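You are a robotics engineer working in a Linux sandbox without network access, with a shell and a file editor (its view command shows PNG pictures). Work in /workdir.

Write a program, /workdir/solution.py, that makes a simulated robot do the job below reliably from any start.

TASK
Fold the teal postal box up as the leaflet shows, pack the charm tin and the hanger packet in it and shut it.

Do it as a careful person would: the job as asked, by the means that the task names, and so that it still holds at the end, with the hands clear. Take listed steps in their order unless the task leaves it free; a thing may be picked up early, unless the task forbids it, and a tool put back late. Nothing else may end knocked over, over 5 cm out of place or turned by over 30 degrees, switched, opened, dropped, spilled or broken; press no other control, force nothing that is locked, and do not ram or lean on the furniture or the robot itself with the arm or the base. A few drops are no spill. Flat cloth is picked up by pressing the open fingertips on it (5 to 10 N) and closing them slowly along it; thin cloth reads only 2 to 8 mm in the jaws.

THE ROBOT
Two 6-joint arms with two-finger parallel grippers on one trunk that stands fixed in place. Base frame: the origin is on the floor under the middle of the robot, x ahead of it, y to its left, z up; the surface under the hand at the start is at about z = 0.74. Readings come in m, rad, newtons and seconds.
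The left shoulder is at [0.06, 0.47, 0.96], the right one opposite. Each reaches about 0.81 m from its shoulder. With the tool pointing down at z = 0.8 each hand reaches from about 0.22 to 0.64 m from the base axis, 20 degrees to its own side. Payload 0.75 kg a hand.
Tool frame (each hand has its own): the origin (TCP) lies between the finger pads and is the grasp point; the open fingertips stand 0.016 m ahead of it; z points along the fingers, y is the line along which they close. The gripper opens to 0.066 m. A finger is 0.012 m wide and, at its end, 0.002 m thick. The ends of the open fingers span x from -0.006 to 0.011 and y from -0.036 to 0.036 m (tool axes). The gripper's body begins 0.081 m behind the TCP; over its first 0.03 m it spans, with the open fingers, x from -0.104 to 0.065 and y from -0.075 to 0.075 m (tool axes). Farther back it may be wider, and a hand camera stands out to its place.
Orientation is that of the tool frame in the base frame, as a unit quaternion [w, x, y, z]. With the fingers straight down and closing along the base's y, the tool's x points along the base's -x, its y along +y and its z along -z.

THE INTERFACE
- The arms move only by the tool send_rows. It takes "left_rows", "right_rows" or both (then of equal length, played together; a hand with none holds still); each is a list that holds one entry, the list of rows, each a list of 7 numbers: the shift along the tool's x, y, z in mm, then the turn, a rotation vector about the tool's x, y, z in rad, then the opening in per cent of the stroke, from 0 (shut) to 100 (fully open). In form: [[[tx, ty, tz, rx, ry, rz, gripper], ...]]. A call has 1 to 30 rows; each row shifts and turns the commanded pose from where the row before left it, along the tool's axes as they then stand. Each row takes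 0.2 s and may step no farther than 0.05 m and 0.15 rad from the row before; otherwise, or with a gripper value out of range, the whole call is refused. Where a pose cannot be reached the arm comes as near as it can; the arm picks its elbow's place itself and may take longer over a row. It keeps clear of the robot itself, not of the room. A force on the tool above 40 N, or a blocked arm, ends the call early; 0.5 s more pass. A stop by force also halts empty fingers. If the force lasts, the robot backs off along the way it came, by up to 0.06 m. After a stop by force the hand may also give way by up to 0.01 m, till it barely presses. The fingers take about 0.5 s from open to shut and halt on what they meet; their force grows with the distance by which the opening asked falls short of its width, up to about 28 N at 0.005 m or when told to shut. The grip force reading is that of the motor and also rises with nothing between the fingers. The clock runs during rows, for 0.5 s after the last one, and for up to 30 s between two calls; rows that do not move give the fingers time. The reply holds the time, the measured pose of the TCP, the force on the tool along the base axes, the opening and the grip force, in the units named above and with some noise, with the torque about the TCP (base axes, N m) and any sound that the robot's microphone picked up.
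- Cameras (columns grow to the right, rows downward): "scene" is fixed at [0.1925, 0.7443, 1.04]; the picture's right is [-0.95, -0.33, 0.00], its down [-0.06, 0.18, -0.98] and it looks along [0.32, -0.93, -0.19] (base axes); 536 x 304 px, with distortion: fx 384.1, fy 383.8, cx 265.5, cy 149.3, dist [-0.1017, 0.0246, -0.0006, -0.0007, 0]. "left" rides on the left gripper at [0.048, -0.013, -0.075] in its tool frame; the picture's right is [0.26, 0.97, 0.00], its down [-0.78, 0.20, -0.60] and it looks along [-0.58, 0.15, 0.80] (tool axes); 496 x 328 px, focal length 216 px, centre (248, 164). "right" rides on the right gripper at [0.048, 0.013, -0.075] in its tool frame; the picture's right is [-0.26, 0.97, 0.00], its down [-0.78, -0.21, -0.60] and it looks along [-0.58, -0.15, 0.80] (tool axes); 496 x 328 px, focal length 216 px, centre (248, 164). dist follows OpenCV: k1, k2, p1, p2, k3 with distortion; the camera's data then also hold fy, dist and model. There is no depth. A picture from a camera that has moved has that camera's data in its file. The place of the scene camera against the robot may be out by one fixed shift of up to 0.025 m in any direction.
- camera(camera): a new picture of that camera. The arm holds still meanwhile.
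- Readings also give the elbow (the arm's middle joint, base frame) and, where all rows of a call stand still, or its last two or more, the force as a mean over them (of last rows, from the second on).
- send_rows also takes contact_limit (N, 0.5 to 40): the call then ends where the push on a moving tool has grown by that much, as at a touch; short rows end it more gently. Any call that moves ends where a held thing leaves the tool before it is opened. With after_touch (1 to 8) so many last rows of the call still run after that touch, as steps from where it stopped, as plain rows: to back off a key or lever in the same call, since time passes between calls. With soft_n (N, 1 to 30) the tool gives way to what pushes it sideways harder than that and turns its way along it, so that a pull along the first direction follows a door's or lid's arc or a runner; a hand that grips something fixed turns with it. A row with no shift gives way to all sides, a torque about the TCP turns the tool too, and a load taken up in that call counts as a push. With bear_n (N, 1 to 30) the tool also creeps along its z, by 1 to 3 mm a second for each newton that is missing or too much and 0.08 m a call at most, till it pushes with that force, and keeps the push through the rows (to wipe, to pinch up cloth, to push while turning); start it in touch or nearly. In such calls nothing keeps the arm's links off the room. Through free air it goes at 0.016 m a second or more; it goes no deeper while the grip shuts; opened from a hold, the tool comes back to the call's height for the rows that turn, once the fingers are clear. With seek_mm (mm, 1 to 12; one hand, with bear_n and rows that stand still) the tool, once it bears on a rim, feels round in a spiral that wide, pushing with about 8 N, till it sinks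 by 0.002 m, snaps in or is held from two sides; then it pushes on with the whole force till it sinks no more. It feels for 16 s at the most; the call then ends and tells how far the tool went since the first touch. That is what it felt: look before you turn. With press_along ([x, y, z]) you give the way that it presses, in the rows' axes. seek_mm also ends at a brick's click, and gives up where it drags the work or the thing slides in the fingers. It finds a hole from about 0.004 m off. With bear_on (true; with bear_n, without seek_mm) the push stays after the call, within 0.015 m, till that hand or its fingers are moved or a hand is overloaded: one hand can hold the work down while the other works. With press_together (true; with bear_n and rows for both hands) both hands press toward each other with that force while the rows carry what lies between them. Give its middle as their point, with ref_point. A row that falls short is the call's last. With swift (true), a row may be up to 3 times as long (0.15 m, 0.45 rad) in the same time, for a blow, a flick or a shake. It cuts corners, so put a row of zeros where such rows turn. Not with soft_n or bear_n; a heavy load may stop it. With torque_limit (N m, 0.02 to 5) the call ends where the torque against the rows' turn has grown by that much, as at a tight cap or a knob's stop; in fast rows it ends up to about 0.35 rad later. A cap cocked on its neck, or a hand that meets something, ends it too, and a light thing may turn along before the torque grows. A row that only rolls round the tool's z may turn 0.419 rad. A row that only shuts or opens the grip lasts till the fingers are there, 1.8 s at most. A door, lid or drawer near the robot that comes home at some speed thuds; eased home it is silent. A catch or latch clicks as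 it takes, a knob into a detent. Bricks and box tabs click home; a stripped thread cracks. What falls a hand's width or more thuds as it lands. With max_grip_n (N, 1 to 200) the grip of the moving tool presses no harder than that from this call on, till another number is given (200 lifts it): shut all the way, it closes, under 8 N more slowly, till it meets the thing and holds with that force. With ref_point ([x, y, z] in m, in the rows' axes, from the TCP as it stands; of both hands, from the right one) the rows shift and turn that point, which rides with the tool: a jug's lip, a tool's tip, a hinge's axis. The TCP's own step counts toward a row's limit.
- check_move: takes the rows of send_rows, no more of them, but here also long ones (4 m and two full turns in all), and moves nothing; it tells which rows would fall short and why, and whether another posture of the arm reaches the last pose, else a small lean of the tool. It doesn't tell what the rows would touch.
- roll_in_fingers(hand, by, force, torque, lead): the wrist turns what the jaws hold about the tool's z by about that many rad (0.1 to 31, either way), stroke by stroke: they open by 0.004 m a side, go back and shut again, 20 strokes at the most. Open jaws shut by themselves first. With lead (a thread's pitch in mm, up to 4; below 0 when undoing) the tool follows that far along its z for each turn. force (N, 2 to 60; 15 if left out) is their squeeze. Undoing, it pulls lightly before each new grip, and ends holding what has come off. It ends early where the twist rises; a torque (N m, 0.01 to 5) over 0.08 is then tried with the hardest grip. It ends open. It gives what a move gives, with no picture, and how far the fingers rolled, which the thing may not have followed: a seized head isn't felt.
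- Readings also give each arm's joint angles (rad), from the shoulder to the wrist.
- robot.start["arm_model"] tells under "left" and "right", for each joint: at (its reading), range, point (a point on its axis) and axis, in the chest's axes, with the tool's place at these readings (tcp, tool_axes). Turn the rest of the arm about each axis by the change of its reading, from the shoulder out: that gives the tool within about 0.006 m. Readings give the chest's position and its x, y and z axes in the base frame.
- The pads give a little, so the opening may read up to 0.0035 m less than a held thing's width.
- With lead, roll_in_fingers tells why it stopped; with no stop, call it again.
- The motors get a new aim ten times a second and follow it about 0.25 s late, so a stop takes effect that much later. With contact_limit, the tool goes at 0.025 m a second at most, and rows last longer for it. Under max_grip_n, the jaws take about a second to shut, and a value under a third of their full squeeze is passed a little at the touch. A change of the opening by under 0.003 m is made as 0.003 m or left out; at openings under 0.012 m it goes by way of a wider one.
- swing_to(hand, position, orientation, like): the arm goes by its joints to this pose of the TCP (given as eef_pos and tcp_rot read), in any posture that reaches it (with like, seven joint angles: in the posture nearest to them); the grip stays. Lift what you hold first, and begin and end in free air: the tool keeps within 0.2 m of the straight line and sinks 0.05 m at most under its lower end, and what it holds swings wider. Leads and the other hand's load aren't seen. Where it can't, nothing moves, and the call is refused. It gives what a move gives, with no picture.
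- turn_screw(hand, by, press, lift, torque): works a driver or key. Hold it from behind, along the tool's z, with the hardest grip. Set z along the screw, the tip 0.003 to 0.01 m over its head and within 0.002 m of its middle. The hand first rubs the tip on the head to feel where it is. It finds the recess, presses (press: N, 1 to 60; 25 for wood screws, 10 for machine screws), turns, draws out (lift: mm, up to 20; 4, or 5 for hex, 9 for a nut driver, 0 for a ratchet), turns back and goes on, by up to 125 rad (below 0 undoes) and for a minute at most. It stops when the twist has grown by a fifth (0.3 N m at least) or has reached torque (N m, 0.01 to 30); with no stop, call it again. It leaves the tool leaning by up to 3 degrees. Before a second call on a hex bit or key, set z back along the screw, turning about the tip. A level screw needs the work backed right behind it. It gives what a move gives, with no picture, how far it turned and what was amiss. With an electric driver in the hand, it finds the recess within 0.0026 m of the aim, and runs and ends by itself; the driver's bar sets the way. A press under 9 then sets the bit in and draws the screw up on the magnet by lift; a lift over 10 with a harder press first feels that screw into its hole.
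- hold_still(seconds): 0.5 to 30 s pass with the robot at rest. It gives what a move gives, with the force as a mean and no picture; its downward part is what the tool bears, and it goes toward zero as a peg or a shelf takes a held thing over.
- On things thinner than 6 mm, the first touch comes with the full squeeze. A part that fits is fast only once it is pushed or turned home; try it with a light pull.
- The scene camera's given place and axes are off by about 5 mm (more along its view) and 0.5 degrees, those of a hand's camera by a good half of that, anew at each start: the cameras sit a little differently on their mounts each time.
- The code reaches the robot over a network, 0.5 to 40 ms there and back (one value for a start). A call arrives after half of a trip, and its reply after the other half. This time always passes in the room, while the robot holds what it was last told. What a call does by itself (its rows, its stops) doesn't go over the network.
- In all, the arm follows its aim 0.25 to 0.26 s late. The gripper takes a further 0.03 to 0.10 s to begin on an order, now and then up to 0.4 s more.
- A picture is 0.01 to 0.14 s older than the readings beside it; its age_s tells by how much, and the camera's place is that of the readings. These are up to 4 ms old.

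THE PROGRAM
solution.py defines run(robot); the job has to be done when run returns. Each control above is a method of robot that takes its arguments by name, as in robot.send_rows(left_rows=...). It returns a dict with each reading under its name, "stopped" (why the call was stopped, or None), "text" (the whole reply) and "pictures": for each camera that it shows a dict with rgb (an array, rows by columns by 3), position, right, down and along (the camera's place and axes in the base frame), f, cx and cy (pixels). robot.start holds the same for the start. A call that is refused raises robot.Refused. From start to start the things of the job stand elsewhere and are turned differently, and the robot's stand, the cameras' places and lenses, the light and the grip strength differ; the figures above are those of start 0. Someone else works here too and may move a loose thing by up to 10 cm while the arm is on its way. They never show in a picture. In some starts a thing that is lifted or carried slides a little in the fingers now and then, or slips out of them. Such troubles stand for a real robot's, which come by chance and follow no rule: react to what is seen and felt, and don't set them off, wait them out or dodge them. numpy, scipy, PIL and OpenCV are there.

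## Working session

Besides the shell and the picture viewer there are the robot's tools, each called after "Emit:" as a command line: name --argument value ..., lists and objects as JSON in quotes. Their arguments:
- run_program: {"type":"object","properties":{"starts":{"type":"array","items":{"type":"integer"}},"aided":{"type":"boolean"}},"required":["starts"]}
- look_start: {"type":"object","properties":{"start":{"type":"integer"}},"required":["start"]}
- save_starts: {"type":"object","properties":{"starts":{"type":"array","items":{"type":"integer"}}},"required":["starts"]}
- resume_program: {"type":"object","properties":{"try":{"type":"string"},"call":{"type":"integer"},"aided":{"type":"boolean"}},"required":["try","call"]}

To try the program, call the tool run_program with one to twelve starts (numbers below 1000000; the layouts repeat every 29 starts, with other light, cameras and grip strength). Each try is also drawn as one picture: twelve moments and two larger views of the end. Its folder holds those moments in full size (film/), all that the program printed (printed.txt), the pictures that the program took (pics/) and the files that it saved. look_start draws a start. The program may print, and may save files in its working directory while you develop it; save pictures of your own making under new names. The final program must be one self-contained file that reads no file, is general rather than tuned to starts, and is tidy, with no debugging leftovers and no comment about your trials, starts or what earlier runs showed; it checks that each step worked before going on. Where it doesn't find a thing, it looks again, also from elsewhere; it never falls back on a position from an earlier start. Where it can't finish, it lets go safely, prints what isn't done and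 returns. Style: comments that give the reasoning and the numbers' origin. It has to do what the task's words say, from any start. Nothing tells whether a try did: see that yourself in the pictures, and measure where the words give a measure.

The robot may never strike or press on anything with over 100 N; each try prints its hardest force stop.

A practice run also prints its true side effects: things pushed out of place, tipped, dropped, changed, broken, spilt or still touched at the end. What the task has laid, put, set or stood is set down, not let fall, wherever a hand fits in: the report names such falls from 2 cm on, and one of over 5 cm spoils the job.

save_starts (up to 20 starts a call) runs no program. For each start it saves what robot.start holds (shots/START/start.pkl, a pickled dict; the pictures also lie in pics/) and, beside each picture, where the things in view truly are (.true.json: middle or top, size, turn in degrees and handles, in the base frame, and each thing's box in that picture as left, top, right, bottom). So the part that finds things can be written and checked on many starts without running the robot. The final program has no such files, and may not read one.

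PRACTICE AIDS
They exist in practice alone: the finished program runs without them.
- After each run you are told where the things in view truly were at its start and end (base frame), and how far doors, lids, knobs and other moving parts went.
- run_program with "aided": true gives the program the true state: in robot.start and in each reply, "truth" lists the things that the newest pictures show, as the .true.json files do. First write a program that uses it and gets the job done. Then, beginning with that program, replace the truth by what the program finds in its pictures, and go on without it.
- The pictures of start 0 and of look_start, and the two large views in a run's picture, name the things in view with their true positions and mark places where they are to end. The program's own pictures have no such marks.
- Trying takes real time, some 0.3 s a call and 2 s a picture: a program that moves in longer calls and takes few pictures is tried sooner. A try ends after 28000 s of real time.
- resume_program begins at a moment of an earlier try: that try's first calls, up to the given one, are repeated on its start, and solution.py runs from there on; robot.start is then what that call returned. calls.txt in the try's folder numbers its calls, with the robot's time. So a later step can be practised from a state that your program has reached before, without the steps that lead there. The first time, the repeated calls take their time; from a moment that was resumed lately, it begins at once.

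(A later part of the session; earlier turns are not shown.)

```bash
cd /workdir; cat src/d_rig.py src/e_room.py
```

```text
# ---------------------------------------------------------------- moving the arms
STROKE = 0.066
STIFFNESS = vec(100, 320, 240, 25, 130, 25)
SAG = np.radians([0, 1.05, 0.8, 4, 3, 0])


def between(a, b, s):
    return a[0] + (b[0] - a[0]) * s, a[1] @ expm(logm(a[1].T @ b[1]) * s)


def weight(hand, q):
    """The moment of the upper arm, the forearm and the hand about each joint, in m times their share of mass."""
    _, R, axes, points = fk(hand, q, True)
    links = (1, 0.5, points[1:3].mean(0)), (2, 1.0, points[2:4].mean(0)), (5, 1.3, points[3] + R[:, 2] * 0.08)
    return sum(mass * (np.cross(Z, middle - points) * axes).sum(1) * (np.arange(6) <= last) for last, mass, middle in links)


class Arm:
    def __init__(self, hand):
        self.hand = hand
        self.drag = np.zeros(3)
        self.bias = np.zeros(3)
        self.push = np.zeros(3)
        self.pushing = np.zeros(3)
        self.unsure = True

    def trail(self):
        """How far each joint comes to rest from its command."""
        load = weight(self.hand, self.q)
        lag = SAG * load
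        lag[:3] += self.bias + self.drag * np.radians([0.12, 0.33 + 0.4 * abs(load[1]), 0.38])
        return lag


class Rig:
    def __init__(self, robot):
        self.robot, self.reading = robot, robot.start
        self.eyes = Eyes()
        self.arms = {h: Arm(h) for h in HANDS}
        for h, arm in self.arms.items():
            arm.width = self.width(h)
            self.resync(h)

    def read(self, hand):
        return np.array(self.reading[hand + "_eef_pos"]), from_quat(self.reading[hand + "_tcp_rot"])

    def joints(self, hand):
        return np.delete(self.reading[hand + "_joint angles"], 2)

    def width(self, hand):
        return self.reading[hand + "_grip_width"]

    def pose(self, hand):
        return self.eyes.true_pose(hand, *self.read(hand), self.joints(hand))

    def resync(self, hand):
        arm = self.arms[hand]
        arm.q, arm.aim, arm.unsure = self.joints(hand), self.pose(hand), True
        arm.drag, arm.bias, arm.push, arm.pushing = np.zeros((4, 3))
        arm.command = fk(hand, arm.q - arm.trail())

    def restate(self, hand):
        """After a row fell short the robot's commanded pose isn't known; an absolute move makes it known again."""
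        p, R = self.arms[hand].command
        try:
            self.reading = self.call("swing_to", hand=hand, position=p.tolist(), orientation=to_quat(R),
                                     like=list(self.reading[hand + "_joint angles"]))
            self.arms[hand].unsure = False
        except self.robot.Refused:
            pass

    def _command(self, hand, pose):
        """The pose to ask for so that the hand truly comes to rest at pose."""
        arm = self.arms[hand]
        q = min((wrap(ik(hand, *pose, flip)[0] - self.eyes.offsets(hand) - arm.q) for flip in (False, True)),
                key=lambda step: np.abs(step).sum()) + arm.q
        q[[3, 5]] = np.clip(q[[3, 5]], -3.03, 3.03)
        dq = q - arm.q
        arm.drag = np.clip(arm.drag - dq[:3] / 0.001, -1, 1)
        arm.bias = arm.bias * np.exp(-np.abs(dq[:5]).max() / 0.3)
        arm.q, arm.aim = q, pose
        q = q - arm.trail()
        change = arm.push - arm.pushing
        arm.pushing = arm.pushing + change * min(1, 3 / (np.linalg.norm(change) + 1e-9))
        p, R, axes, points = fk(hand, q, True)
        q += np.cross(axes, p + R[:, 2] * 0.016 - points) @ arm.pushing / STIFFNESS
        return fk(hand, q)

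    def play(self, paths, widths=None, pushes=None, **options):
        """Run the hands along lists of true poses, one row each. False if the robot stopped early."""
        count = len(next(iter(paths.values())))
        widths = {h: np.broadcast_to((widths or {}).get(h, self.arms[h].width), count) for h in paths}
        pushes = {h: np.broadcast_to((pushes or {}).get(h, self.arms[h].push), (count, 3)) for h in paths}
        extra = max(0, max(self.ramp(h) for h in paths) - count)
        pushes = {h: np.pad(f, ((0, extra), (0, 0)), "edge") for h, f in pushes.items()}
        paths = {h: path + path[-1:] * extra for h, path in paths.items()}
        widths = {h: np.pad(w, (0, extra), "edge") for h, w in widths.items()}
        count += extra
        for first in range(0, count, 30):
            rows = {}
            for h, path in paths.items():
                arm, out = self.arms[h], []
                for pose, arm.width, arm.push in list(zip(path, widths[h], pushes[h]))[first:first + 30]:
                    (p0, R0), (p1, R1) = arm.command, self._command(h, pose)
                    need = max(np.linalg.norm(p1 - p0) / 0.049, np.linalg.norm(logm(R0.T @ R1)) / 0.149)
                    arm.command = p1, R1 = between((p0, R0), (p1, R1), 1 / max(1, need))
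                    opening = np.clip(100 * arm.width / STROKE, 0, 100)
                    out.append([float(v) for v in (*(R0.T @ (p1 - p0) * 1000), *logm(R0.T @ R1), opening)])
                rows[h + "_rows"] = [out]
            self.reading = self.call("send_rows", **rows, **options)
            if self.reading["stopped"] or "out of reach" in self.reading["text"]:
                for h in paths:
                    self.resync(h)
                    if not self.reading["stopped"]:
                        self.restate(h)
                return False
        return True

    def ramp(self, hand):
        return int(np.ceil(np.linalg.norm(self.arms[hand].push - self.arms[hand].pushing) / 3 - 1e-6))

    def bear(self, pushes):
        """Change the forces that the hands put on what they touch, without moving them."""
        for h, push in pushes.items():
            self.arms[h].push = push
        return self.play({h: [self.arms[h].aim] for h in pushes})

    def call(self, name, **args):
        return getattr(self.robot, name)(**args)

    def move(self, ways, step=0.025, turn=0.11, widths=None, rows=1, **options):
        """Go through each hand's list of poses in straight lines, at most step m and turn rad a row."""
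        ways = {h: [self.arms[h].aim] + (w if isinstance(w, list) else [w]) for h, w in ways.items()}
        paths = {h: [] for h in ways}
        for i in range(len(next(iter(ways.values()))) - 1):
            count = max(rows, *(int(np.ceil(max(np.linalg.norm(w[i + 1][0] - w[i][0]) / step,
                                                np.linalg.norm(logm(w[i][1].T @ w[i + 1][1])) / turn)))
                                for w in ways.values()))
            for h, w in ways.items():
                paths[h] += [between(w[i], w[i + 1], (k + 1) / count) for k in range(count)]
        return self.play(paths, widths, **options)

    def route(self, hand, pose):
        """Poses along the straight line in joint space, which stays clear of the wrist's singular stretch."""
        start, end = self.arms[hand].q + self.eyes.offsets(hand), ik(hand, *pose)[0]
        count = int(np.abs(end - start).max() / 0.25) + 2
        return [fk(hand, start + (end - start) * (k + 1) / count) for k in range(count)]

    def travel(self, poses, widths=None):
        for h in poses:
            if self.arms[h].unsure:
                self.restate(h)
        routes = {h: self.route(h, pose) for h, pose in poses.items()}
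        count = max(len(r) for r in routes.values())
        return self.move({h: r + r[-1:] * (count - len(r)) for h, r in routes.items()}, 0.035, 0.12, widths)

    def error(self, hand):
        return tip_of(self.pose(hand)) - tip_of(self.arms[hand].aim)

    def force(self, hand):
        """The force that the fingertips put on what they touch, from how far the joints' springs are drawn."""
        p, R, axes, points = fk(hand, self.joints(hand), True)
        J = np.cross(axes, p + R[:, 2] * 0.016 - points)
        return self.arms[hand].pushing - np.linalg.solve((J.T / STIFFNESS) @ J, self.error(hand))

    def follow(self, hand, poses, widths, normals, force, most=18.0):
        """Push a panel round its crease. The crease's force is only roughly known and the arm is soft, so after
        each pose the push along the panel's normal is set to what the arm was found to bear. False on a jam."""
        arm = self.arms[hand]
        for k, (pose, width, normal) in enumerate(zip(poses, widths, normals)):
            for _ in range(3):
                arm.push = normal * force
                if not self.move({hand: pose}, 0.006, widths={hand: width}):
                    return False
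                force = np.clip(force + 0.7 * (self.force(hand) @ normal - force), 0, most)
                if self.error(hand) @ normal > -0.003:
                    break
            self.followed(hand, k)
            if self.error(hand) @ normal < -0.012:
                return False
        return True

    def followed(self, hand, k):
        pass

    def trim(self, hand):
        """In free air, what is left of the fingertips' error is made up by waist, shoulder and elbow."""
        arm = self.arms[hand]
        p, R, axes, points = fk(hand, self.joints(hand), True)
        off = np.linalg.solve(np.cross(axes[:3], tip_of((p, R)) - points[:3]).T, self.error(hand))
        arm.bias = np.clip(arm.bias + 0.7 * off, -0.012, 0.012)
        arm.drag = np.where(np.abs(off) > 0.001, np.sign(off), arm.drag)

    def settle(self, *hands, within=0.0013, tries=4):
        for _ in range(tries):
            off = [h for h in hands if np.linalg.norm(self.error(h)) > within]
            if not off:
                return True
            for h in off:
                self.trim(h)
            self.play({h: [self.arms[h].aim] for h in off})
        return all(np.linalg.norm(self.error(h)) < 2 * within for h in hands)

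    def grip(self, hand, width, **options):
        return self.play({hand: [self.arms[hand].aim] * 2}, {hand: width}, **options)

    def look(self, camera):
        return View(camera, self.call("camera", camera=camera)["pictures"][camera], self.reading)


def tip_pose(point, R, width=0.0, side=0):
    """The tool pose that puts a fingertip's inner edge (side -1 or 1; 0: the shut pair's end) at point."""
    return point - R @ vec(0.0034, side * width / 2, 0.0161), R


def tip_of(pose, width=0.0, side=0):
    return pose[0] + pose[1] @ vec(0.0034, side * width / 2, 0.0161)


def lowest(R, width):
    """How far the fingers' lowest corner lies under the tool's origin."""
    return -min((finger(width, s, True) @ R[2]).min() for s in (-1, 1))


def lowest_of_tip(R):
    return -(R @ vec(0.0034, 0, 0.0161))[2]


# ---------------------------------------------------------------- room to move
LIMITS = np.array([[-3.05, -1.82, 0.035, -3.05, 0.2, -3.05], [3.05, 1.22, 3.1, 3.05, 2.2, 3.05]])
STAND = 0.165, 0.835


def hand_points(pose, width):
    return pose[0] + np.vstack([BODY_SKIN, finger_skin(width)]) @ pose[1].T


def gap_to_box(points, box, skip=()):
    gaps = [1.0]
    for name, (R, t) in box.frames().items():
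        if name in skip:
            continue
        panel, q = PANELS[name], (points - t) @ R
        aside = (q @ panel.normals.T - (panel.normals * panel.corners).sum(1)).max(1)
        gaps.append(np.hypot(np.maximum(aside, 0), q[:, 2]).min() - CARD / 2)
    return min(gaps)


def gap_to_stand(points):
    return np.maximum(points[:, 0] - STAND[0], points[:, 2] - STAND[1]).min()


def joint_margin(hand, pose):
    """Least distance of a joint from its end in rad; a nearly stretched arm counts as one at its end."""
    q, reach = ik(hand, *pose)
    return min((q - LIMITS[0]).min(), (LIMITS[1] - q).min(), (UPPER + FORE - reach) * 10)


def gap_between(points, others):
    return cKDTree(others).query(points)[0].min()


def touching(box, name, point, R, width, sides):
    """The tool pose in which these fingers touch the panel's outer face, their tip over point (u, v)."""
    panel, (A, t) = PANELS[name], box.frames()[name]
    p = tip_pose(box.on(name, *point), R, width, sides[0] if len(sides) == 1 else 0)[0]
    q = (p + finger_skin(width, sides, 0.0015) @ R.T - t) @ A
    over = (q @ panel.normals.T <= (panel.normals * panel.corners).sum(1)).all(1)
    return p - A[:, 2] * (q[over, 2].max() + CARD / 2), R
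```

```bash
cd /workdir; sed -n 1,300p src/f_job.py
```

```text
# ---------------------------------------------------------------- the job
PLACES = {(s * u, v): name + tag * len(name) ** 0 * (name in ("fear", "bear", "wing")) for s, tag in ((1, "R"), (-1, "L"))
          for name, u, v in (("fear", 96, -72), ("bear", 96, 72), ("wing", 87, 150), ("inner", 40, -118),
                             ("flap", 40, 206), ("base", 0, -10), ("back", 0, 80), ("lid", 0, 165))}
DRAG = {h: frame(vec(0.1, SIGN[h] * 0.5, -1), x=vec(-1, -SIGN[h], 0)) for h in HANDS}


class Arc:
    """Poses of the open gripper whose outer finger follows a panel round its crease."""

    def __init__(self, box, name, edge, side, width, lean_along, camera):
        R, t = box.frames()[PANELS[name].parent]
        self.centre, self.out = t + R @ PANELS[name].hinge, R @ PANELS[name].outward
        self.along = np.cross(self.out, Z) * np.sign(np.cross(self.out, Z) @ side)
        self.edge, self.width, self.floor = edge, width, 0.0
        self.upright = rot(np.cross(Z, self.along), lean_along) @ frame(-Z, x=self.along * camera)

    def radial(self, angle):
        return self.out * np.cos(np.radians(angle)) + Z * np.sin(np.radians(angle))

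    def pose(self, angle, radius, lean, along=0.0):
        """The pad's end at this place round the crease, its lowest corner level with the panel's underside."""
        R = rot(np.cross(Z, self.out), lean) @ self.upright
        end = finger(self.width, np.sign(R[:, 1] @ self.out))[:4] @ R.T
        lead = end.mean(0)
        lead = lead + self.out * ((end - lead) @ self.out).min() + Z * (end - lead)[:, 2].min()
        point = self.centre + self.along * along + self.radial(angle) * radius + Z * (self.floor - CARD / 2)
        return point - lead, R


class Job:
    def __init__(self, rig):
        self.rig = rig
        self.box = None

    def orient(self, yaw):
        """Fix which arm works at the lid and which at the front; everything after this is mirror-symmetric."""
        self.flip = 1 if np.cos(yaw) > 0 else -1
        self.lid_hand, self.front_hand = HANDS[::self.flip]
        self.far, self.near = "RL"[::self.flip]

    def at(self, a, v, w):
        return self.box.at(self.flip * a, v, w)

    def dir(self, a, v, w=0):
        return self.box.dir(self.flip * a, v, w)

    def local(self, p):
        return self.box.local(p) * [self.flip, 1, 1]

    def stance(self, lean_a, lean_v, camera):
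        """Fingers down, the wrist leaning by these degrees along a and v, the camera facing this way (a, v)."""
        return frame(-self.dir(np.tan(np.radians(lean_a)), np.tan(np.radians(lean_v)), 1), x=self.dir(*camera))

    def press(self, hand, point, R, width, force):
        """Come down on point, feel its true height and bear on it."""
        rig, arm = self.rig, self.rig.arms[hand]
        drop = lowest(R, width) - lowest_of_tip(R)
        rig.move({hand: tip_pose(point + Z * (drop + 0.005), R)}, 0.012, widths={hand: width})
        rig.settle(hand, tries=1)
        rig.move({hand: tip_pose(point + Z * (drop - 0.003), R)}, 0.003)
        rig.bear({hand: -Z * min(force, 9)})
        arm.push = -Z * force
        rig.move({hand: (arm.aim[0] + Z * min(rig.error(hand)[2], 0.004), R)}, rows=2)

    def release(self, hand, rise=0.03):
        arm = self.rig.arms[hand]
        arm.push = np.zeros(3)
        self.rig.move({hand: (arm.aim[0] + Z * 0.004, arm.aim[1])}, rows=2)
        self.rig.move({hand: (arm.aim[0] + Z * rise, arm.aim[1])})

    def observe(self, cameras, shift=0.004, yaw=1.5, **creases):
        views = [self.rig.look(c) for c in cameras]
        self.box = self.rig.eyes.fit(views, self.box, spread(shift, yaw, **creases), reaches=(16, 10, 6, 4, 2, 2))
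        return self.box

    def room(self, hand, pose, width=0.0):
        """How much room the arm has in this pose, in m; a joint's margin of 0.1 rad counts as 0.01 m."""
        q = ik(hand, *pose)[0] - self.rig.eyes.offsets(hand)
        asked = fk(hand, q)
        return min(joint_margin(hand, asked) / 10, gap_to_stand(hand_points(asked, width)) - 0.017,
                   gap_to_stand(hand_points(pose, width)))

    def find_flat(self, radius=0.05, turn=30):
        views = [self.rig.look(c) for c in HANDS + ("scene",)]
        for view in views:
            self.rig.eyes.mask(view)
        self.box.x[:6] = search_blank(views, self.box, radius, range(-turn, turn + 1, 3))[1].x[:6]
        self.box = self.rig.eyes.fit(views, self.box, spread(0.01, 3), reaches=(16, 10, 6, 4, 2, 2))

    def plan_slide(self, goal):
        """The two places to bear on that take the blank farthest toward goal, and the poses on the way."""
        change = goal.x - self.box.x
        change[2:5], change[6:] = 0, 0
        change[5] = (change[5] + np.pi) % (2 * np.pi) - np.pi
        count = int(max(np.linalg.norm(change[:2]) / 0.03, abs(change[5]) / 0.17)) + 1
        stages = [self.box.copy() for _ in range(count + 1)]
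        for k, stage in enumerate(stages):
            stage.x += change * k / count
        reach = {}
        flat = self.flat_panels()
        places = [place for place, name in PLACES.items() if name in flat]
        for h, place in product(HANDS, places):
            poses = [(tip_pose(stage.at(*place, 2.8), DRAG[h]), stage) for stage in stages]
            good = [pose[0][0] > 0.28 and self.clearance(h, [(pose, stage, 0.0)], flat) > 0.003 for pose, stage in poses]
            reach[h, place] = (good + [False]).index(False)
        best = None
        for pair in permutations(places, 2):
            apart = np.array([stage.at(*pair[0], 0) - stage.at(*pair[1], 0) for stage in stages])
            n = min(reach["left", pair[0]], reach["right", pair[1]], (list(apart[:, 1] > 0.07) + [False]).index(False))
            length = np.linalg.norm(apart[0])
            if n > 1 and length > 0.08 and (best is None or n + length > best[0]):
                best = n + length, dict(zip(HANDS, pair)), stages[:n]
        return best[1:]

    def slide(self, goal):
        """Drag the blank toward the pose goal with a finger of each hand bearing on it."""
        rig = self.rig
        places, stages = self.plan_slide(goal)
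        self.withdraw(*HANDS)
        self.approach({h: tip_pose(self.box.at(*places[h], 2.8), DRAG[h]) for h in HANDS}, dict.fromkeys(HANDS, 0.0))
        for h in HANDS:
            self.press(h, self.box.at(*places[h], 2.8), DRAG[h], 0.0, 9)
        tips = {h: self.box.local(tip_of(rig.pose(h))) for h in HANDS}
        for self.box in stages[1:]:
            ways = {h: tip_pose(self.box.at(*tips[h]), DRAG[h]) for h in HANDS}
            for h in HANDS:
                rig.arms[h].push = -Z * 9 + unit(ways[h][0] - rig.arms[h].aim[0]) * 5
            rig.move(ways, 0.006)
        for h in HANDS:
            rig.arms[h].aim = rig.pose(h)[0], DRAG[h]
            self.release(h, 0.09)
        self.find_flat()

    def other(self, hand):
        return HANDS[hand == "left"]

    def clearance(self, hand, stages, touches=(), others=None):
        """The least room over the stages (pose, box, opening): to joint ends, stand, table, box and the other hand's points."""
        least = np.inf
        for (a, _, _), (b, _, _) in zip(stages, stages[1:]):
            poses = [between(a, b, s) for s in np.linspace(0, 1, 6)]
            jump = np.abs(np.diff([ik(hand, *pose)[0] for pose in poses], axis=0)).max()
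            least = min(least, (1 - jump) / 10, *(joint_margin(hand, pose) / 10 for pose in poses))
        for pose, box, width in stages:
            if least < -0.01:
                break
            body, fingers = (pose[0] + part @ pose[1].T for part in (BODY_SKIN, finger_skin(width)))
            least = min(least, self.room(hand, pose, width), body[:, 2].min() - TABLE - 0.005)
            if least > -0.01:
                least = min(least, gap_to_box(body, box) - 0.005, gap_to_box(fingers, box, touches) + 0.002)
            if least > -0.01 and others is not None:
                least = min(least, others.query(np.vstack([body, fingers]))[0].min() - 0.015)
        return least

    def choose(self, options, judge, enough=0.01):
        """The first option that leaves enough room, else the one that leaves most."""
        best = -np.inf, None
        for option in options:
            score = judge(option)
            if score > best[0]:
                best = score, option
            if score >= enough:
                break
        self.chosen(*best)
        return best[1]

    def chosen(self, score, option):
        pass

    def withdraw(self, *hands):
        """Straight up out of the box, then toward the arm's own side."""
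        rig, ways = self.rig, {}
        for h in hands:
            rig.arms[h].push = np.zeros(3)
            p, R = rig.arms[h].aim
            up = p + Z * max(0, TABLE + 0.08 - p[2])
            ways[h] = [(p + (up - p) * 0.1, R), (up, R), (self.aside(h, up), R)]
        rig.move(ways)

    def aside(self, hand, p):
        return vec(np.clip(p[0], 0.33, 0.42), -SIGN[hand] * max(0.16, -SIGN[hand] * p[1]), max(p[2], TABLE + 0.12))

    def approach(self, poses, widths):
        """From the arm's own side to just over these poses."""
        rig = self.rig
        rig.travel({h: (self.aside(h, p), R) for h, (p, R) in poses.items()}, widths)
        rig.move({h: (vec(p[0], p[1], max(p[2] + 0.02, TABLE + 0.08)), R) for h, (p, R) in poses.items()})

    def plan_hold(self, hand, places, stages, touches=None):
        """Where and how this hand bears on a flat panel, clear of the box in all its states and of the other hand."""
        own = 1 if hand == self.lid_hand else -1
        boxes = [box for _, box, _ in stages]
        others = cKDTree(np.vstack([hand_points(pose, width) for pose, _, width in stages]))

        def pose_of(option):
            place, lean_v, lean_a, camera = option
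            R = self.stance(lean_a, own * lean_v, (np.sin(np.radians(camera)), own * np.cos(np.radians(camera))))
            return tip_pose(self.at(*place, 2.8), R)

        def judge(option):
            return self.clearance(hand, [(pose_of(option), box, 0.0) for box in boxes], touches or self.flat_panels(), others)

        return pose_of(self.choose(product(places, (35, 25, 45, 15), (0, 15, -15), (-90, 90, 0, -45, 45, 180)), judge))

    def flat_panels(self):
        frames = self.box.frames()
        return [n for n, (R, t) in frames.items() if (t + PANELS[n].corners @ R.T)[:, 2].max() < TABLE + 0.008]

    def crease(self, name, along=0.0):
        R, t = self.box.frames()[PANELS[name].parent]
        panel = PANELS[name]
        return t + R @ (panel.hinge + panel.axis * along), R @ panel.outward, R @ panel.axis

    def bring(self, x, lid_y, within=0.012):
        """Slide the blank till it lies along y with its floor's middle at x, and lid_y toward the lid's hand."""
        goal = Box(x, self.flip * lid_y, np.pi * (self.flip < 0))
        for _ in range(5):
            turn = (goal.x[5] - self.box.x[5] + np.pi) % (2 * np.pi) - np.pi
            if np.linalg.norm((goal.x - self.box.x)[:2] * [1, 0.5]) < within and abs(turn) < 0.08:
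                return
            self.slide(goal)

    def own(self, hand):
        return self.dir(0, 1 if hand == self.lid_hand else -1)

    def hold(self, hand, pose, force):
        self.press(hand, tip_of(pose), pose[1], 0.0, force)

    def prise(self, hand, arc, lean, preload, along, top):
        """Lift a panel by its cut edge with the pad of one finger; False if the finger slips off."""
        rig, arm, holder = self.rig, self.rig.arms[hand], self.other(hand)
        arc.floor = 0.004
        rig.move({hand: arc.pose(0, arc.edge + 0.008, lean, along)}, 0.012)
        rig.settle(hand, tries=1)
        arc.floor, arm.push = 0.0, -Z * 9
        rig.move({hand: arc.pose(0, arc.edge + 0.008, lean, along)}, 0.002)
        arc.floor = rig.error(hand)[2]
        arm.push = -Z * 8 - arc.out * 12
        rig.move({hand: arc.pose(0, arc.edge, lean, along)}, 0.002)
        rig.bear({hand: -Z * 6 - arc.out * preload, holder: -Z * 24 + arc.out * preload / 2})
        along += rig.error(hand) @ arc.along
        self.note("loaded", [hand])
        angles = np.linspace(0, top, int(np.radians(top) * arc.edge / 0.003) + 2)[1:]
        rig.play({hand: [arc.pose(a, arc.edge, lean + a / 5, along) for a in angles]},
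                 pushes={hand: [arc.radial(a + 90) * 3 - arc.radial(a) * preload for a in angles]})
        self.note("lifted", [hand])
        return rig.error(hand) @ arc.out > -0.015

    def let_down(self, hand, arc, angle, lean, along):
        """Take the finger off the lifted edge and back to over the table beyond it."""
        rig = self.rig
        rig.bear({hand: np.zeros(3), self.other(hand): -Z * 18})
        rig.move({hand: [arc.pose(angle, arc.edge + 0.012, lean, along),
                         arc.pose(angle / 2, arc.edge + 0.014, lean, along)]}, 0.012)

    def open_crease(self, hand, arc, along=0.0, top=33, preloads=(17, 15, 20, 13)):
        for preload in preloads:
            held = self.prise(hand, arc, 5, preload, along, top)
            self.let_down(hand, arc, top, 5, along)
            if held:
                return True
        return False

    def fold_side(self, tag, hand, top=160):
        rig, name, holder = self.rig, "side" + tag, self.other(hand)
        a, v = (1 if tag == self.far else -1), (1 if hand == self.lid_hand else -1)
        marks = (0, 0.047, 5, -0.01), (0, 0.047, 15, 0.015), (90, 0.032, 20, 0.015), (top, 0.032, 20, 0.015)

        def arc_of(option):
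            return Arc(self.box, name, 0.039, self.own(hand), 0.06, *option)

        def stages(option):
            return [(arc_of(option).pose(*mark), self.box.copy(**{name: mark[0]}), 0.06) for mark in marks]

        option = self.choose(product((30, 20, 38), (-1, 1)),
                             lambda o: self.clearance(hand, stages(o), self.flat_panels() + [name]), 0.005)
        arc = arc_of(option)
        hold = self.plan_hold(holder, [(10 * a, -30 * v), (0, -42 * v)], stages(option))
        self.approach({hand: arc.pose(*marks[0]), holder: hold}, {hand: arc.width, holder: 0.0})
        self.hold(holder, hold, 20)
        if self.box[name] > 4.5 or self.open_crease(hand, arc, -0.01):
            arc.edge = 0.037
            self.prise(hand, arc, 15, 10, 0.015, 36)
            angles = np.linspace(45, top, 16)
            rig.play({hand: [arc.pose(t, 0.032, 20, 0.015) for t in angles]},
                     pushes={hand: [arc.radial(t + 90) * 4 for t in angles]})
            for _ in range(3):
                short = -rig.error(hand) @ arc.radial(top + 80)
                self.note("short", [hand])
                if short < 0.002:
                    break
                rig.bear({hand: arc.radial(top + 80) * (np.linalg.norm(rig.arms[hand].push) + 3)})
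            rig.call("hold_still", seconds=10)
            self.note("over", [hand])
            rig.bear({hand: np.zeros(3), holder: -Z * 10})
            rig.move({hand: [arc.pose(135, 0.038, 20, 0.015), arc.pose(105, 0.055, 20, 0.015)]}, 0.008)
            self.box[name] = 77
```

```bash
cd /workdir; sed -n 300,560p src/f_job.py
```

```text
            self.box[name] = 77
        self.withdraw(*HANDS)

    def fold_ear(self, end, tag, top=152):
        rig, name, side = self.rig, end + tag, "side" + tag
        hand = self.front_hand if end == "fear" else self.lid_hand
        holder, a, v = self.other(hand), (1 if tag == self.far else -1), (1 if end == "bear" else -1)
        first = self.box[name]

        def stage(camera, angle, wall=None):
            wall = np.interp(angle, (first, 30), (self.box[side], 88)) if wall is None else wall
            box = self.box.copy(**{name: angle, side: wall})
            R = frame(-Z, x=camera * box.copy(**{name: max(angle, 0)}).frames()[name][0] @ PANELS[name].outward)
            return tip_pose(box.on(name, self.flip * a * 96, v * 88), R), box, 0.0

        camera = self.choose((1, -1), lambda c: self.clearance(
            hand, [stage(c, t) for t in np.linspace(first, top, 6)], [name, side]), 0.02)
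        start = stage(camera, first)
        path = [stage(camera, t) for t in np.linspace(max(first, 0), top, 21)]
        hold = self.plan_hold(holder, [(0, -72 * v), (0, -40 * v)], [start] + path[::4])
        self.approach({hand: start[0], holder: hold}, {hand: 0.04, holder: 0.0})
        self.hold(holder, hold, 16)
        rig.move({hand: start[0]}, 0.012)
        rig.settle(hand, tries=2)
        if first < 0:
            rig.play({hand: [stage(camera, t)[0] for t in np.linspace(first, 0, 8)]}, {hand: np.linspace(0.03, 0.012, 8)})
        rig.grip(hand, 0.0, max_grip_n=12)
        self.note("pinch %.1f" % (rig.width(hand) * 1e3), [hand])
        n = len(path) // 3
        for part in (path[:n], path[n:2 * n], path[2 * n:]):
            rig.play({hand: [pose for pose, _, _ in part]}, pushes={hand: [box.frames()[name][0][:, 2] * 3 for _, box, _ in part]})
            self.note("ear", [hand])
        rig.call("hold_still", seconds=6)
        rig.arms[hand].push = np.zeros(3)
        rig.play({hand: [stage(camera, t, 90)[0] for t in np.linspace(top, 90, 10)]})
        self.note("back", [hand])
        rig.grip(hand, 0.016)
        self.box[name] = self.box[side] = 90
        self.withdraw(*HANDS)

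    def raise_front(self):
        rig, hand, holder = self.rig, self.front_hand, self.lid_hand

        def arc_of(option):
            return Arc(self.box, "front", 0.0828, X, 0.04, *option)

        def stages(option):
            return [(arc_of(option).pose(t, r, lean), self.box.copy(front=min(t, 90)), 0.04)
                    for t, r, lean in ((0, 0.09, 5), (0, 0.09, 25), (60, 0.07, 25), (100, 0.07, 25))]

        option = self.choose(product((0, 12, -12), (-1, 1)),
                             lambda o: self.clearance(hand, stages(o), ["base", "front", "top", "inner"]), 0.005)
        arc = arc_of(option)
        hold = self.plan_hold(holder, [(0, 30), (0, 40)], stages(option))
        self.approach({hand: arc.pose(0, 0.09, 5), holder: hold}, {hand: arc.width, holder: 0.0})
        self.hold(holder, hold, 20)
        if self.open_crease(hand, arc, top=30, preloads=(12, 10, 15, 12)):
            arc.edge = 0.078
            self.prise(hand, arc, 25, 5, 0.0, 30)
            for angles in (np.linspace(35, 65, 8), np.linspace(70, 100, 8)):
                rig.play({hand: [arc.pose(t, 0.07, 28) for t in angles]}, pushes={hand: [arc.radial(t + 90) * 3 for t in angles]})
                self.note("front", [hand])
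            rig.call("hold_still", seconds=6)
            rig.arms[hand].push = np.zeros(3)
            rig.move({hand: [arc.pose(75, 0.075, 28), arc.pose(50, 0.09, 28), arc.pose(50, 0.125, 28)]}, 0.012)
            self.note("free", [hand])

    def straddle(self, roll, front=90):
        """Pose and opening that put the inner finger on the inner wall and the outer one behind the front wall."""
        top = min(roll - min(roll / 5, 10), 92)
        box = self.box.copy(front=front, top=top, inner=roll - top)
        R = self.stance(0, -np.interp(roll, (60, 110), (25, 0)), (-1, 0))
        inner = int(np.sign(R[:, 1] @ self.dir(0, 1)))
        tip = tip_of(touching(box, "inner", (0, -127), R, 0.0, (inner,)))
        wall = self.at(0, -55.6 - np.interp(roll, (75, 120), (5, 0)), 0)
        width = np.clip((tip - wall) @ self.dir(0, 1) / abs(R[:, 1] @ self.dir(0, 1)), 0.0 if roll > 90 else 0.04, STROKE)
        return tip_pose(tip, R, width, inner), width, box

    def drag(self, x, lid_y):
        """Take the finished tray by its double front wall and slide it to this place."""
        rig, hand = self.rig, self.front_hand
        goal = self.box.copy()
        goal.x[[0, 1, 5]] = x, self.flip * lid_y, np.pi * (self.flip < 0)

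        def stage(box, camera):
            return tip_pose(box.at(0, -51, 22), frame(-Z, x=X * camera @ rz(wrap(box.x[5] - goal.x[5])).T)), box, 0.03

        camera = self.choose((-1, 1), lambda c: self.clearance(hand, [stage(self.box, c), stage(goal, c)], ("front", "top", "inner")))
        self.approach({hand: stage(self.box, camera)[0]}, {hand: 0.03})
        rig.move({hand: stage(self.box, camera)[0]}, 0.012)
        rig.grip(hand, 0.0, max_grip_n=15)
        rig.move({hand: stage(goal, camera)[0]}, 0.01, 0.05)
        rig.grip(hand, 0.03)
        self.box = goal
        self.withdraw(hand)

    def rocked(self):
        """The box with its lid pressed flat on the table: the tray, light as it is, rocks up by the creases' set."""
        box = self.box.copy()
        box.x[3:5] = -box.dir(1, 0, 0)[:2] * np.radians(box["lid"] + box["back"])
        box.x[:3] += self.box.copy(lid=0, back=0).on("lid", 0, 93.1) - box.on("lid", 0, 93.1)
        return box

    def fold_leaf(self, name, top=172):
        """Fold a wing or the flap over onto the lid, which the other hand presses flat on the table."""
        rig, hand, holder = self.rig, self.lid_hand, self.front_hand
        u = np.sign(PANELS[name].outward[0])
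        flat = self.rocked()

        def stage(option, angle):
            outward, camera = option
            if name == "flap":
                point = self.flip * 28, np.interp(angle, (20, 60), (214, 216))
                lean, width = np.interp(angle, (30, 120), (55, 35)), np.interp(angle, (30, 80, 135, top), (0.06, 0.03, 0.03, 0.01))
            else:
                point = u * np.interp(angle, (30, 80, 130, 160), (99, 95, 95, 97)), 158
                lean, width = np.interp(angle, (40, 110), (57, 42)), np.interp(angle, (40, 120), (STROKE, 0.0))
            swing = rot(Z, -u * np.interp(angle, (50, 120), (outward, 0)))
            R = swing @ self.stance(0, lean, (camera, 0))
            box = flat.copy(**{name: angle})
            return touching(box, name, point, R, width, self.lower_finger(R)), box, width

        first = 24
        option = self.choose(product((20, 12, 5, 0), (-1, 1)), lambda o: self.clearance(
            hand, [stage(o, t) for t in np.linspace(first, top, 6)], ["lid", name]), 0.003)
        path = [stage(option, t) for t in np.linspace(first, top, 21)]
        places = [(-28, 150), (-28, 142)] if name == "flap" else [(self.flip * u * 5, 120), (self.flip * u * -8, 120)]
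        hold = self.plan_hold(holder, places, path[::4], ("lid",))
        (under, R), _, width = path[0]
        under[2] = TABLE + lowest(R, width) + 0.001
        behind = under - unit(R[:, 2] * [1, 1, 0]) * 0.02
        self.approach({hand: (behind, R), holder: hold}, {hand: width, holder: 0.0})
        rig.move({hand: (behind + Z * 0.004, R)}, 0.012)
        rig.settle(hand, tries=2)
        rig.move({hand: (under, R)}, 0.004)
        self.note("under", [hand])
        rig.move({holder: (hold[0] + Z * 0.016, hold[1])})
        self.hold(holder, hold, 27)
        self.note("held")
        poses, boxes, widths = zip(*path)
        rig.follow(hand, poses, widths, [box.frames()[name][0][:, 2] for box in boxes], 8 if name == "flap" else 6)
        self.note("leaf")
        rig.call("hold_still", seconds=8)
        rig.arms[hand].push = np.zeros(3)
        poses, _, widths = zip(*(stage(option, t) for t in np.linspace(top, 80, 8)))
        rig.play({hand: list(poses)}, {hand: widths})
        self.box[name] = 0.58 * top
        self.release(holder, 0.02)
        self.withdraw(*HANDS)

    def lower_finger(self, R):
        return (int(np.sign(R[:, 1] @ self.dir(0, 1))),)

    def raise_back(self, top=50):
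        rig, hand, holder = self.rig, self.lid_hand, self.front_hand

        def stage(camera, angle):
            box = self.box.copy(back=angle, lid=np.interp(angle, (0, 6, 12, 25), (self.box["lid"], 21, 30, 38)))
            R = self.stance(0, np.interp(angle, (12, 45), (55, 38)), (camera, 0))
            width = np.interp(angle, (0, 45), (STROKE, 0.055))
            return touching(box, "lid", (0, np.interp(angle, (0, 20), (176, 168))), R, width, self.lower_finger(R)), box, width

        angles = np.r_[0, 3, 6, 9, np.linspace(12, top, 8)]
        camera = self.choose((-1, 1), lambda c: self.clearance(hand, [stage(c, t) for t in angles[::2]], ("lid", "flap")))
        path = [stage(camera, t) for t in angles]
        hold = self.plan_hold(holder, [(0, 5), (0, -5)], path[::3] + path[-1:])
        (under, R), _, width = path[0]
        under[2] = TABLE + lowest(R, width) + 0.001
        behind = under + self.dir(0, 1) * 0.025
        self.approach({hand: (behind, R), holder: hold}, {hand: width, holder: 0.0})
        self.hold(holder, hold, 18)
        rig.move({hand: (behind + Z * 0.004, R)}, 0.012)
        rig.settle(hand, tries=2)
        rig.move({hand: (under, R)}, 0.004)
        poses, boxes, widths = zip(*path)
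        rig.follow(hand, poses, widths, [box.frames()["lid"][0][:, 2] for box in boxes], 2)
        rig.call("hold_still", seconds=6)
        rig.arms[hand].push = np.zeros(3)
        p, R = poses[-1]
        rig.move({hand: (p + self.dir(0, 1) * 0.11, R)}, 0.012)
        self.withdraw(*HANDS)

    def shut(self):
        rig, hand, holder = self.rig, self.lid_hand, self.front_hand
        first = self.box["back"] + self.box["lid"]

        def stage(camera, total, flap=self.box["flap"]):
            back = np.interp(total, (first, 95, 135), (self.box["back"], 58, 90))
            box = self.box.copy(back=back, lid=total - back, flap=flap)
            R = self.stance(0, np.interp(total, (70, 110, 160), (58, 46, 30)), (camera, 0))
            return touching(box, "lid", (0, 150), R, 0.0, (-1, 1)), box, 0.0

        def push(totals, force):
            poses, boxes, widths = zip(*(stage(camera, t) for t in totals))
            return rig.follow(hand, poses, widths, [box.frames()["lid"][0][:, 2] for box in boxes], force)

        totals = np.linspace(first, 145, 17)
        camera = self.choose((-1, 1), lambda c: self.clearance(hand, [stage(c, t) for t in np.linspace(first, 180, 7)], ("lid", "flap")))
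        path = [stage(camera, t) for t in totals]
        others = cKDTree(np.vstack([hand_points(pose, 0.0) for pose, _, _ in path[::3]]))

        def nest(option):
            return tip_pose(self.at(0, -54.5, 38), self.stance(0, -option[0], (option[1], 0)))

        hold = nest(self.choose(product((45, 50), (-1, 1)), lambda o: self.clearance(
            holder, [(nest(o), box, 0.011) for _, box, _ in path[::4]], ("front", "top", "inner"), others)))
        R = hold[1]
        start = path[0][0]
        behind = start[0] + self.dir(0, 1) * 0.07, start[1]
        self.approach({hand: behind, holder: hold}, {hand: 0.0, holder: 0.011})
        rig.move({hand: behind, holder: (hold[0] + Z * 0.012, R)}, 0.012)
        rig.settle(holder)
        rig.move({holder: (hold[0] - Z * 0.003, R)}, 0.003)
        rig.bear({holder: -Z * 16})
        rig.bear({holder: -Z * 18 + self.dir(0, 1) * 4})
        self.note("nest")
        rig.move({hand: start}, 0.012)
        push(totals, 2)
        self.note("half")

        def horn(v, w, lean):
            R = self.stance(0, -lean, (np.sign(hold[1][:, 0] @ self.dir(1, 0)), 0))
            return tip_pose(self.at(0, v, w), R, 0.03, *self.lower_finger(R))

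        def together(pose, total, force):
            lid, box, _ = stage(camera, total)
            rig.arms[holder].push = self.dir(0, 1) * force
            rig.arms[hand].push = box.frames()["lid"][0][:, 2] * 3 - self.dir(0, 1) * force / 2
            rig.move({holder: pose, hand: lid}, 0.003)
            self.note("tuck", [holder, hand])

        rig.bear({holder: np.zeros(3)})
        rig.move({holder: [(hold[0] - R[:, 2] * 0.015, R), horn(-64, 62, 28)]}, 0.008, widths={holder: 0.03})
        rig.settle(holder, tries=2)
        self.note("over")
        self.save('over')
        together(horn(-52, 54, 27), 145, 1)
        together(horn(-39, 46, 26), 145, 4)
        together(horn(-39, 28, 36), 156, 4)
        push(np.linspace(158, 166, 3), 5)
        self.note("in", [holder, hand])
        rig.arms[holder].push = np.zeros(3)
        rig.arms[hand].push = -Z * 7 - self.dir(0, 1) * 2
        p, R = rig.arms[holder].aim
        rig.move({holder: (p - R[:, 2] * 0.035, R), hand: stage(camera, 171)[0]}, 0.005)
        self.note("off", [holder, hand])
        push(np.linspace(172, 184, 4), 7)
        self.note("down")

    def note(self, tag, hands):
        pass
```

```bash
cd /workdir; cat src/z_dev.py tmp/cal.py tmp/e.py tmp/off.py tmp/vv.py tmp/top.py show.py; ls runs | tail -30
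```

```text
import pickle, time
CHEAT = True
LOUD = [1]
def draw(view, box, scale=2, name=None, gamma=0.8, crop=None):
    im = cv2.resize((255 * (view.rgb[..., ::-1] / 255.) ** gamma).astype('u1'), None, fx=scale, fy=scale, interpolation=cv2.INTER_CUBIC)
    if box is not None:
        fr = box.frames()
        Rs = np.array([f[0] for f in fr.values()])[EDGE_PANEL]; ts = np.array([f[1] for f in fr.values()])[EDGE_PANEL]
        P = ts + np.einsum("nij,nj->ni", Rs, EDGE_POINT)
        vis = cast(fr, view.t, P - view.t)[1] > 1 - 0.006 / np.linalg.norm(P - view.t, axis=1)
        vis &= (P - view.t) @ view.R[:, 2] > 0.01
        for q in view.project(P[vis]): cv2.circle(im, tuple(np.clip((q + .5) * scale, -1e4, 1e4).astype(int)), 1, (0, 0, 255), -1)
    if name: cv2.imwrite(name, im)
    return im
TRUTH_NAMES = {'right side': 'sideR', 'left side': 'sideL', 'right front ear': 'fearR', 'left front ear': 'fearL', 'right back ear': 'bearR', 'left back ear': 'bearL',
  'front wall': 'front', 'wall top': 'top', 'inner wall': 'inner', 'back wall': 'back', 'lid': 'lid', 'lid flap': 'flap', 'right lid wing': 'wingR', 'left lid wing': 'wingL'}
def truth_box(truth, old=None):
    T = {t['name']: t for t in truth or []}
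    b = T.get('teal postal box')
    box = old.copy() if old is not None else Box(0, 0, 0)
    if b:
        box.x[:2] = b['centre'][:2]; box.x[5] = np.radians(b['yaw']); box.tilt = b.get('tilt'); box.z = b['centre'][2]
    box.seen = []
    for k, n in TRUTH_NAMES.items():
        if 'teal postal box ' + k in T: box[n] = T['teal postal box ' + k]['now']; box.seen.append(n)
    return box
import os, copy
np.set_printoptions(precision=1, suppress=True, linewidth=200)
class DevRig(Rig):
    """counts calls, keeps truth, saves checkpoints for resume_program"""
    def __init__(self, robot):
        self.n = 0; self.truth = robot.start.get('truth'); self.views = []; self.tb = None
        Rig.__init__(self, robot)
    def call(self, name, **args):
        self.n += 1
        r = getattr(self.robot, name)(**args)
        self.truth = r.get('truth', self.truth)
        if self.truth: self.tb = truth_box(self.truth, self.tb)
        if name != 'camera':
            with open('log.pkl', 'ab') as f:
                pickle.dump((self.n, {k: v for k, v in r.items() if k not in ('pictures', 'truth')}, plain(self.arms)), f)
            ex = [l for l in r['text'].split('\n') if not l.startswith(('left_', 'right_', 'chest', 'time_s')) and 'joints allow' not in l and 'stops so far' not in l]
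            if ex or r['stopped']: print('  #%d' % self.n, [e[:150] for e in ex])
        return r
    def look(self, camera):
        r = self.call("camera", camera=camera)
        rd = {k: v for k, v in self.reading.items() if k not in ('pictures', 'truth')}
        pickle.dump((camera, r['pictures'][camera], rd, self.eyes.x.copy(), None if self.tb is None else self.tb.x), open('v%04d.pkl' % self.n, 'wb'))
        v = View(camera, r['pictures'][camera], self.reading); v.n = self.n
        return v
    def followed(self, hand, k):
        if k % 3 == 0 and LOUD[0]: self.look(hand); print('     k%d #%d e%s push%s' % (k, self.n, self.error(hand) * 1e3, self.arms[hand].push.round()), delta(self))
    def checkpoint(self, tag, **extra):
        d = {k: v for k, v in self.__dict__.items() if k not in ('robot', 'reading', 'views')}
        pickle.dump((plain(d), plain(extra)), open('ck_%s.pkl' % tag, 'wb'))
        print('CHECKPOINT', tag, 'call', self.n)
    def restore(self, path):
        d, extra = pickle.load(open('/workdir/runs/' + path, 'rb'))
        self.__dict__.update(unplain(d))
        for a in self.arms.values():
            for k, v in Arm(a.hand).__dict__.items(): a.__dict__.setdefault(k, v)
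        return unplain(extra)
def plain(o):
    if isinstance(o, dict): return {k: plain(v) for k, v in o.items()}
    if isinstance(o, (list, tuple)): return type(o)(plain(v) for v in o)
    if type(o).__name__ in globals() and hasattr(o, '__dict__') and not isinstance(o, type): return {'__cls__': type(o).__name__, 'd': plain(o.__dict__)}
    return o
def unplain(o):
    if isinstance(o, dict):
        if '__cls__' in o:
            x = object.__new__(globals()[o['__cls__']]); x.__dict__.update(unplain(o['d'])); return x
        return {k: unplain(v) for k, v in o.items()}
    if isinstance(o, (list, tuple)): return type(o)(unplain(v) for v in o)
    return o
class DevJob(Job):
    def note(self, tag, hands=HANDS):
        if not LOUD[0]: return
        g = self.rig; g.look(hands[0]); out = '%-7s#%d' % (tag, g.n)
        for h in hands:
            f = np.array(g.reading[h + '_force']); A = rz(self.box.x[5]) * [self.flip, 1, 1]
            out += ' %s %s e%s F%s' % ('F' if h == self.front_hand else 'L', self.local(tip_of(g.pose(h))), g.error(h) @ A * 1e3, (g.force(h) @ A).round().astype(int))
        print(out, delta(g))
    def observe(self, cameras, *a, **k):
        b = Job.observe(self, cameras, *a, **k)
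        print('  seen #%d' % self.rig.n, b, 'm%.2f' % b.match, '| true', self.rig.tb, getattr(self.rig.tb, 'tilt', ''))
        return b
    def find_flat(self, *a, **k):
        if CHEAT: return self.cheat()
        Job.find_flat(self, *a, **k)
        print('  found #%d' % self.rig.n, self.box, 'm%.2f' % self.box.match, '| true', self.rig.tb)
    def chosen(self, score, option):
        if LOUD[0] or score < 0: print('  chose', option, '%.3f' % score)
    def cheat(self):
        self.peek('cheat', ('left', 'right', 'scene')); self.box.x[5:] = self.rig.tb.x[5:]; self.box.x[:2] = self.rig.tb.x[:2]
    def peek(self, tag, cams=('scene',)):
        for c in cams: self.rig.look(c)
        print('  %s #%d' % (tag, self.rig.n), delta(self.rig))
    def save(self, tag):
        self.rig.checkpoint(tag, **{k: v for k, v in self.__dict__.items() if k != 'rig'})
def resume(robot, path):
    g = DevRig(robot); j = DevJob(g); j.__dict__.update(g.restore(path))
    return g, j
def delta(g):
    """what changed in the truth since it was last printed"""
    b = g.tb
    if b is None: return ''
    old = getattr(g, 'said', Box(0, 0, 0)); out = ''
    if np.abs(b.x[:2] - old.x[:2]).max() > 0.0015 or abs(np.sin(b.x[5] - old.x[5])) > 0.02: out = '(%.3f %.3f %.0f) ' % (*b.x[:2], np.degrees(b.x[5])); old.x[:6] = b.x[:6]
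    for n in HINGES:
        if abs(b[n] - old[n]) > 1.2: out += '%s=%.0f ' % (n, b[n]); old[n] = b[n]
    g.said = old
    return out + ('tilt%s' % b.tilt if getattr(b, 'tilt', 0) else '')
PARK={'left':(vec(0.3,0.33,1.0),DOWN),'right':(vec(0.3,-0.33,1.0),DOWN)}
def devcal(g):
    tb=truth_box(g.truth)
    c=tb.at(0,30,0)
    rng=np.random.default_rng(0)
    g.move(PARK);vs=[]
    for h in HANDS:
        s=-SIGN[h];k=0;own=[]
        while k<8:
            z=unit(vec(rng.uniform(-0.4,0.6),-s*rng.uniform(-0.1,0.9),-1))
            R=frame(z,x=rot(Z,-s*rng.uniform(-20,110))@-X)
            tgt=c+vec(*rng.uniform(-0.06,0.06,2),0)
            p=tgt-R@unit(vec(-0.25,0,1))*rng.uniform(0.16,0.28)-R@vec(0.048,0,-0.075)
            q,d=ik(h,p,R)
            if d>0.575 or p[2]<0.82 or q[4]>2.0 or q[4]<0.4 or p[0]<0.25 or p[0]>0.45 or abs(q[5])>2.7: continue
            k+=1
            g.move({h:(p,R)},widths={h:0.035 if k in (3,4) else 0.066},rows=3);own.append(g.look(h))
        g.move({h:PARK[h]})
        g.eyes.fit_mount(h,own[:5]);vs+=own
    vs.append(g.look('scene'))
    b=g.eyes.fit(vs,tb,spread(.01,3),reaches=(25,18,12,8,5,3,2,2),learn=True)
    print(b,b.match,tb,[v.matched*10//v.expected for v in vs])
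    for h in HANDS: g.arms[h].aim=g.eyes.true_pose(h,*fk(h,g.arms[h].q),g.arms[h].q)
    return b
def lean(b,u,v,w,x=None,y=None):
    return frame(b.dir(u,v,w),x=None if x is None else b.dir(*x),y=None if y is None else b.dir(*y))
def rep(g,b,h,tag='',side=0):
    print('%-8s#%d'%(tag,g.n),h[0],'tip',b.local(tip_of(g.pose(h),g.width(h),side)),'err',g.error(h)@rz(b.x[5])*1e3,'F',np.array(g.reading[h+'_force'])@rz(b.x[5]),g.tb,getattr(g.tb,'tilt',''))
def touch(g,b,h,u,v,R,width=0,side=0,z0=8):
    g.move({h:tip_pose(b.at(u,v,z0),R,width,side)},step=0.006);g.settle(h,tries=2)
    z=z0;last=None
    while z>-4:
        z-=1.5
        g.move({h:tip_pose(b.at(u,v,z),R,width,side)})
        now=b.local(tip_of(g.pose(h),g.width(h),side))[2]
        if last is not None and last-now<0.4 and now-z>1.0: break
        last=now
    return now
def run(robot):
    g,j=resume(robot,'058_start10/ck_back.pkl')
    j.cheat()
    j.shut();j.save('down')
    h=j.lid_hand
    g.bear({h:-Z*15+j.dir(0,-1)*4});j.note('fwd',[h])
    g.call('hold_still',seconds=3)
    j.release(h,0.08);j.peek('free',('left','right','scene'))
    g.call('hold_still',seconds=20);j.peek('later',('left','right','scene'))
import sys;sys.path.insert(0,'/workdir')
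from solution import *
class Fake: pass
def offline(path):
    g=object.__new__(DevRig);j=DevJob(g);j.__dict__.update(g.restore(path));return g,j
"""vv.py run n1 n2 ... [-c cols] [-s scale] [-crop x0 y0 x1 y1] [-m] [-g gamma]: montage of saved views (with -m the model drawn)"""
import sys,pickle; sys.path.insert(0,'/workdir')
from solution import *
import glob
a=sys.argv[1:]
def opt(k,n,d):
    if k in a:
        i=a.index(k);v=[float(x) for x in a[i+1:i+1+n]];del a[i:i+1+n];return v if n!=1 else v[0]
    return d
cols=int(opt('-c',1,2));sc=opt('-s',1,1.3);crop=opt('-crop',4,None);m=opt('-m',0,None) is not None;gm=opt('-g',1,0.7)
d=glob.glob('/workdir/runs/%03d_*'%int(a[0]))[0] if a[0].isdigit() else '/workdir/runs/'+a[0]
ims=[]
for n in a[1:]:
    cam,pic,rd,ex,tb=pickle.load(open(d+'/v%04d.pkl'%int(n),'rb'))[:5]
    v=View(cam,pic,rd);E=Eyes();E.x=ex;E.place(v);b=None
    if m and tb is not None: b=Box(0,0,0);b.x=tb
    im=draw(v,b,sc,gamma=gm)
    if crop: im=im[int(crop[1]*sc):int(crop[3]*sc),int(crop[0]*sc):int(crop[2]*sc)].copy()
    cv2.putText(im,n+cam[0],(3,14),0,0.5,(0,255,255),1);ims.append(im)
H=max(i.shape[0] for i in ims);W=max(i.shape[1] for i in ims)
out=np.zeros((H*((len(ims)+cols-1)//cols),W*min(cols,len(ims)),3),'u1')
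for k,i in enumerate(ims): out[k//cols*H:,k%cols*W:][:i.shape[0],:i.shape[1]]=i
cv2.imwrite('/workdir/tmp/m.png',out)
import sys,pickle; sys.path.insert(0,'/workdir')
from solution import *
cell=0.0035
xs=np.arange(0.9,0.05,-cell);ys=np.arange(0.55,-0.55,-cell)
gy,gx=np.meshgrid(ys,xs)
P=np.stack([gx,gy,np.full_like(gx,TABLE)],-1)
tiles=[]
for s in map(int,sys.argv[1:]):
    st=pickle.load(open(f'/workdir/shots/{s}/start.pkl','rb'))
    E=Eyes();im=np.zeros(gx.shape+(3,),'u1')
    for cam in ('left','right','scene'):
        v=View(cam,st['pictures'][cam],st);E.mask(v)
        xy=v.project(P).astype('f4');ok=(sample(v.free,xy)>0.99)&((P-v.t)@v.R[:,2]>0.02)
        w=cv2.remap(v.rgb[...,::-1].copy(),xy[...,0],xy[...,1],cv2.INTER_LINEAR)
        ok&=(w.sum(-1)>170)|(im.sum(-1)==0)
        im[ok]=w[ok]
    px=lambda x,y:(int((0.55-y)/cell),int((0.9-x)/cell))
    for x in (0.2,0.4,0.6,0.8): cv2.line(im,px(x,.55),px(x,-.55),(255,255,0),1)
    for y in (-0.4,-0.2,0,0.2,0.4): cv2.line(im,px(.9,y),px(.05,y),(255,255,0),1)
    cv2.putText(im,str(s),(2,18),0,0.7,(0,0,255),2);tiles.append(cv2.copyMakeBorder(im,1,1,1,1,0))
while len(tiles)%4: tiles.append(tiles[0]*0)
cv2.imwrite('/workdir/tmp/m.png',np.vstack([np.hstack(tiles[i:i+4]) for i in range(0,len(tiles),4)]))
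import sys,pickle,cv2,numpy as np
def mont(ims,cols,scale=1,out='tmp/m.png',labels=None):
    h=max(i.shape[0] for i in ims);w=max(i.shape[1] for i in ims)
    rows=(len(ims)+cols-1)//cols
    M=np.zeros((rows*h,cols*w,3),np.uint8)
    for k,i in enumerate(ims):
        M[k//cols*h:k//cols*h+i.shape[0],k%cols*w:k%cols*w+i.shape[1]]=i
    if scale!=1: M=cv2.resize(M,None,fx=scale,fy=scale,interpolation=cv2.INTER_CUBIC if scale>1 else cv2.INTER_AREA)
    if labels:
        for k,l in enumerate(labels):
            cv2.putText(M,str(l),(int(k%cols*w*scale)+3,int(k//cols*h*scale)+14),0,0.5,(0,0,255),1)
    cv2.imwrite(out,M)
if __name__=='__main__':
    cols=int(sys.argv[1]);sc=float(sys.argv[2])
    mont([cv2.imread(f) for f in sys.argv[3:]],cols,sc,labels=[f[-22:] for f in sys.argv[3:]])
032_start10
033_start10
034_start10
035_start10
036_start10
037_start10
038_start10
039_start10
040_start10
041_start10
042_start10
042_start2
043_start10
044_start10
045_start10
046_start10
047_start10
048_start10
049_start10
050_start10
051_start10
052_start10
053_start10
054_start10
055_start10
056_start10
057_start10
058_start10
059_start10
060_start10
```

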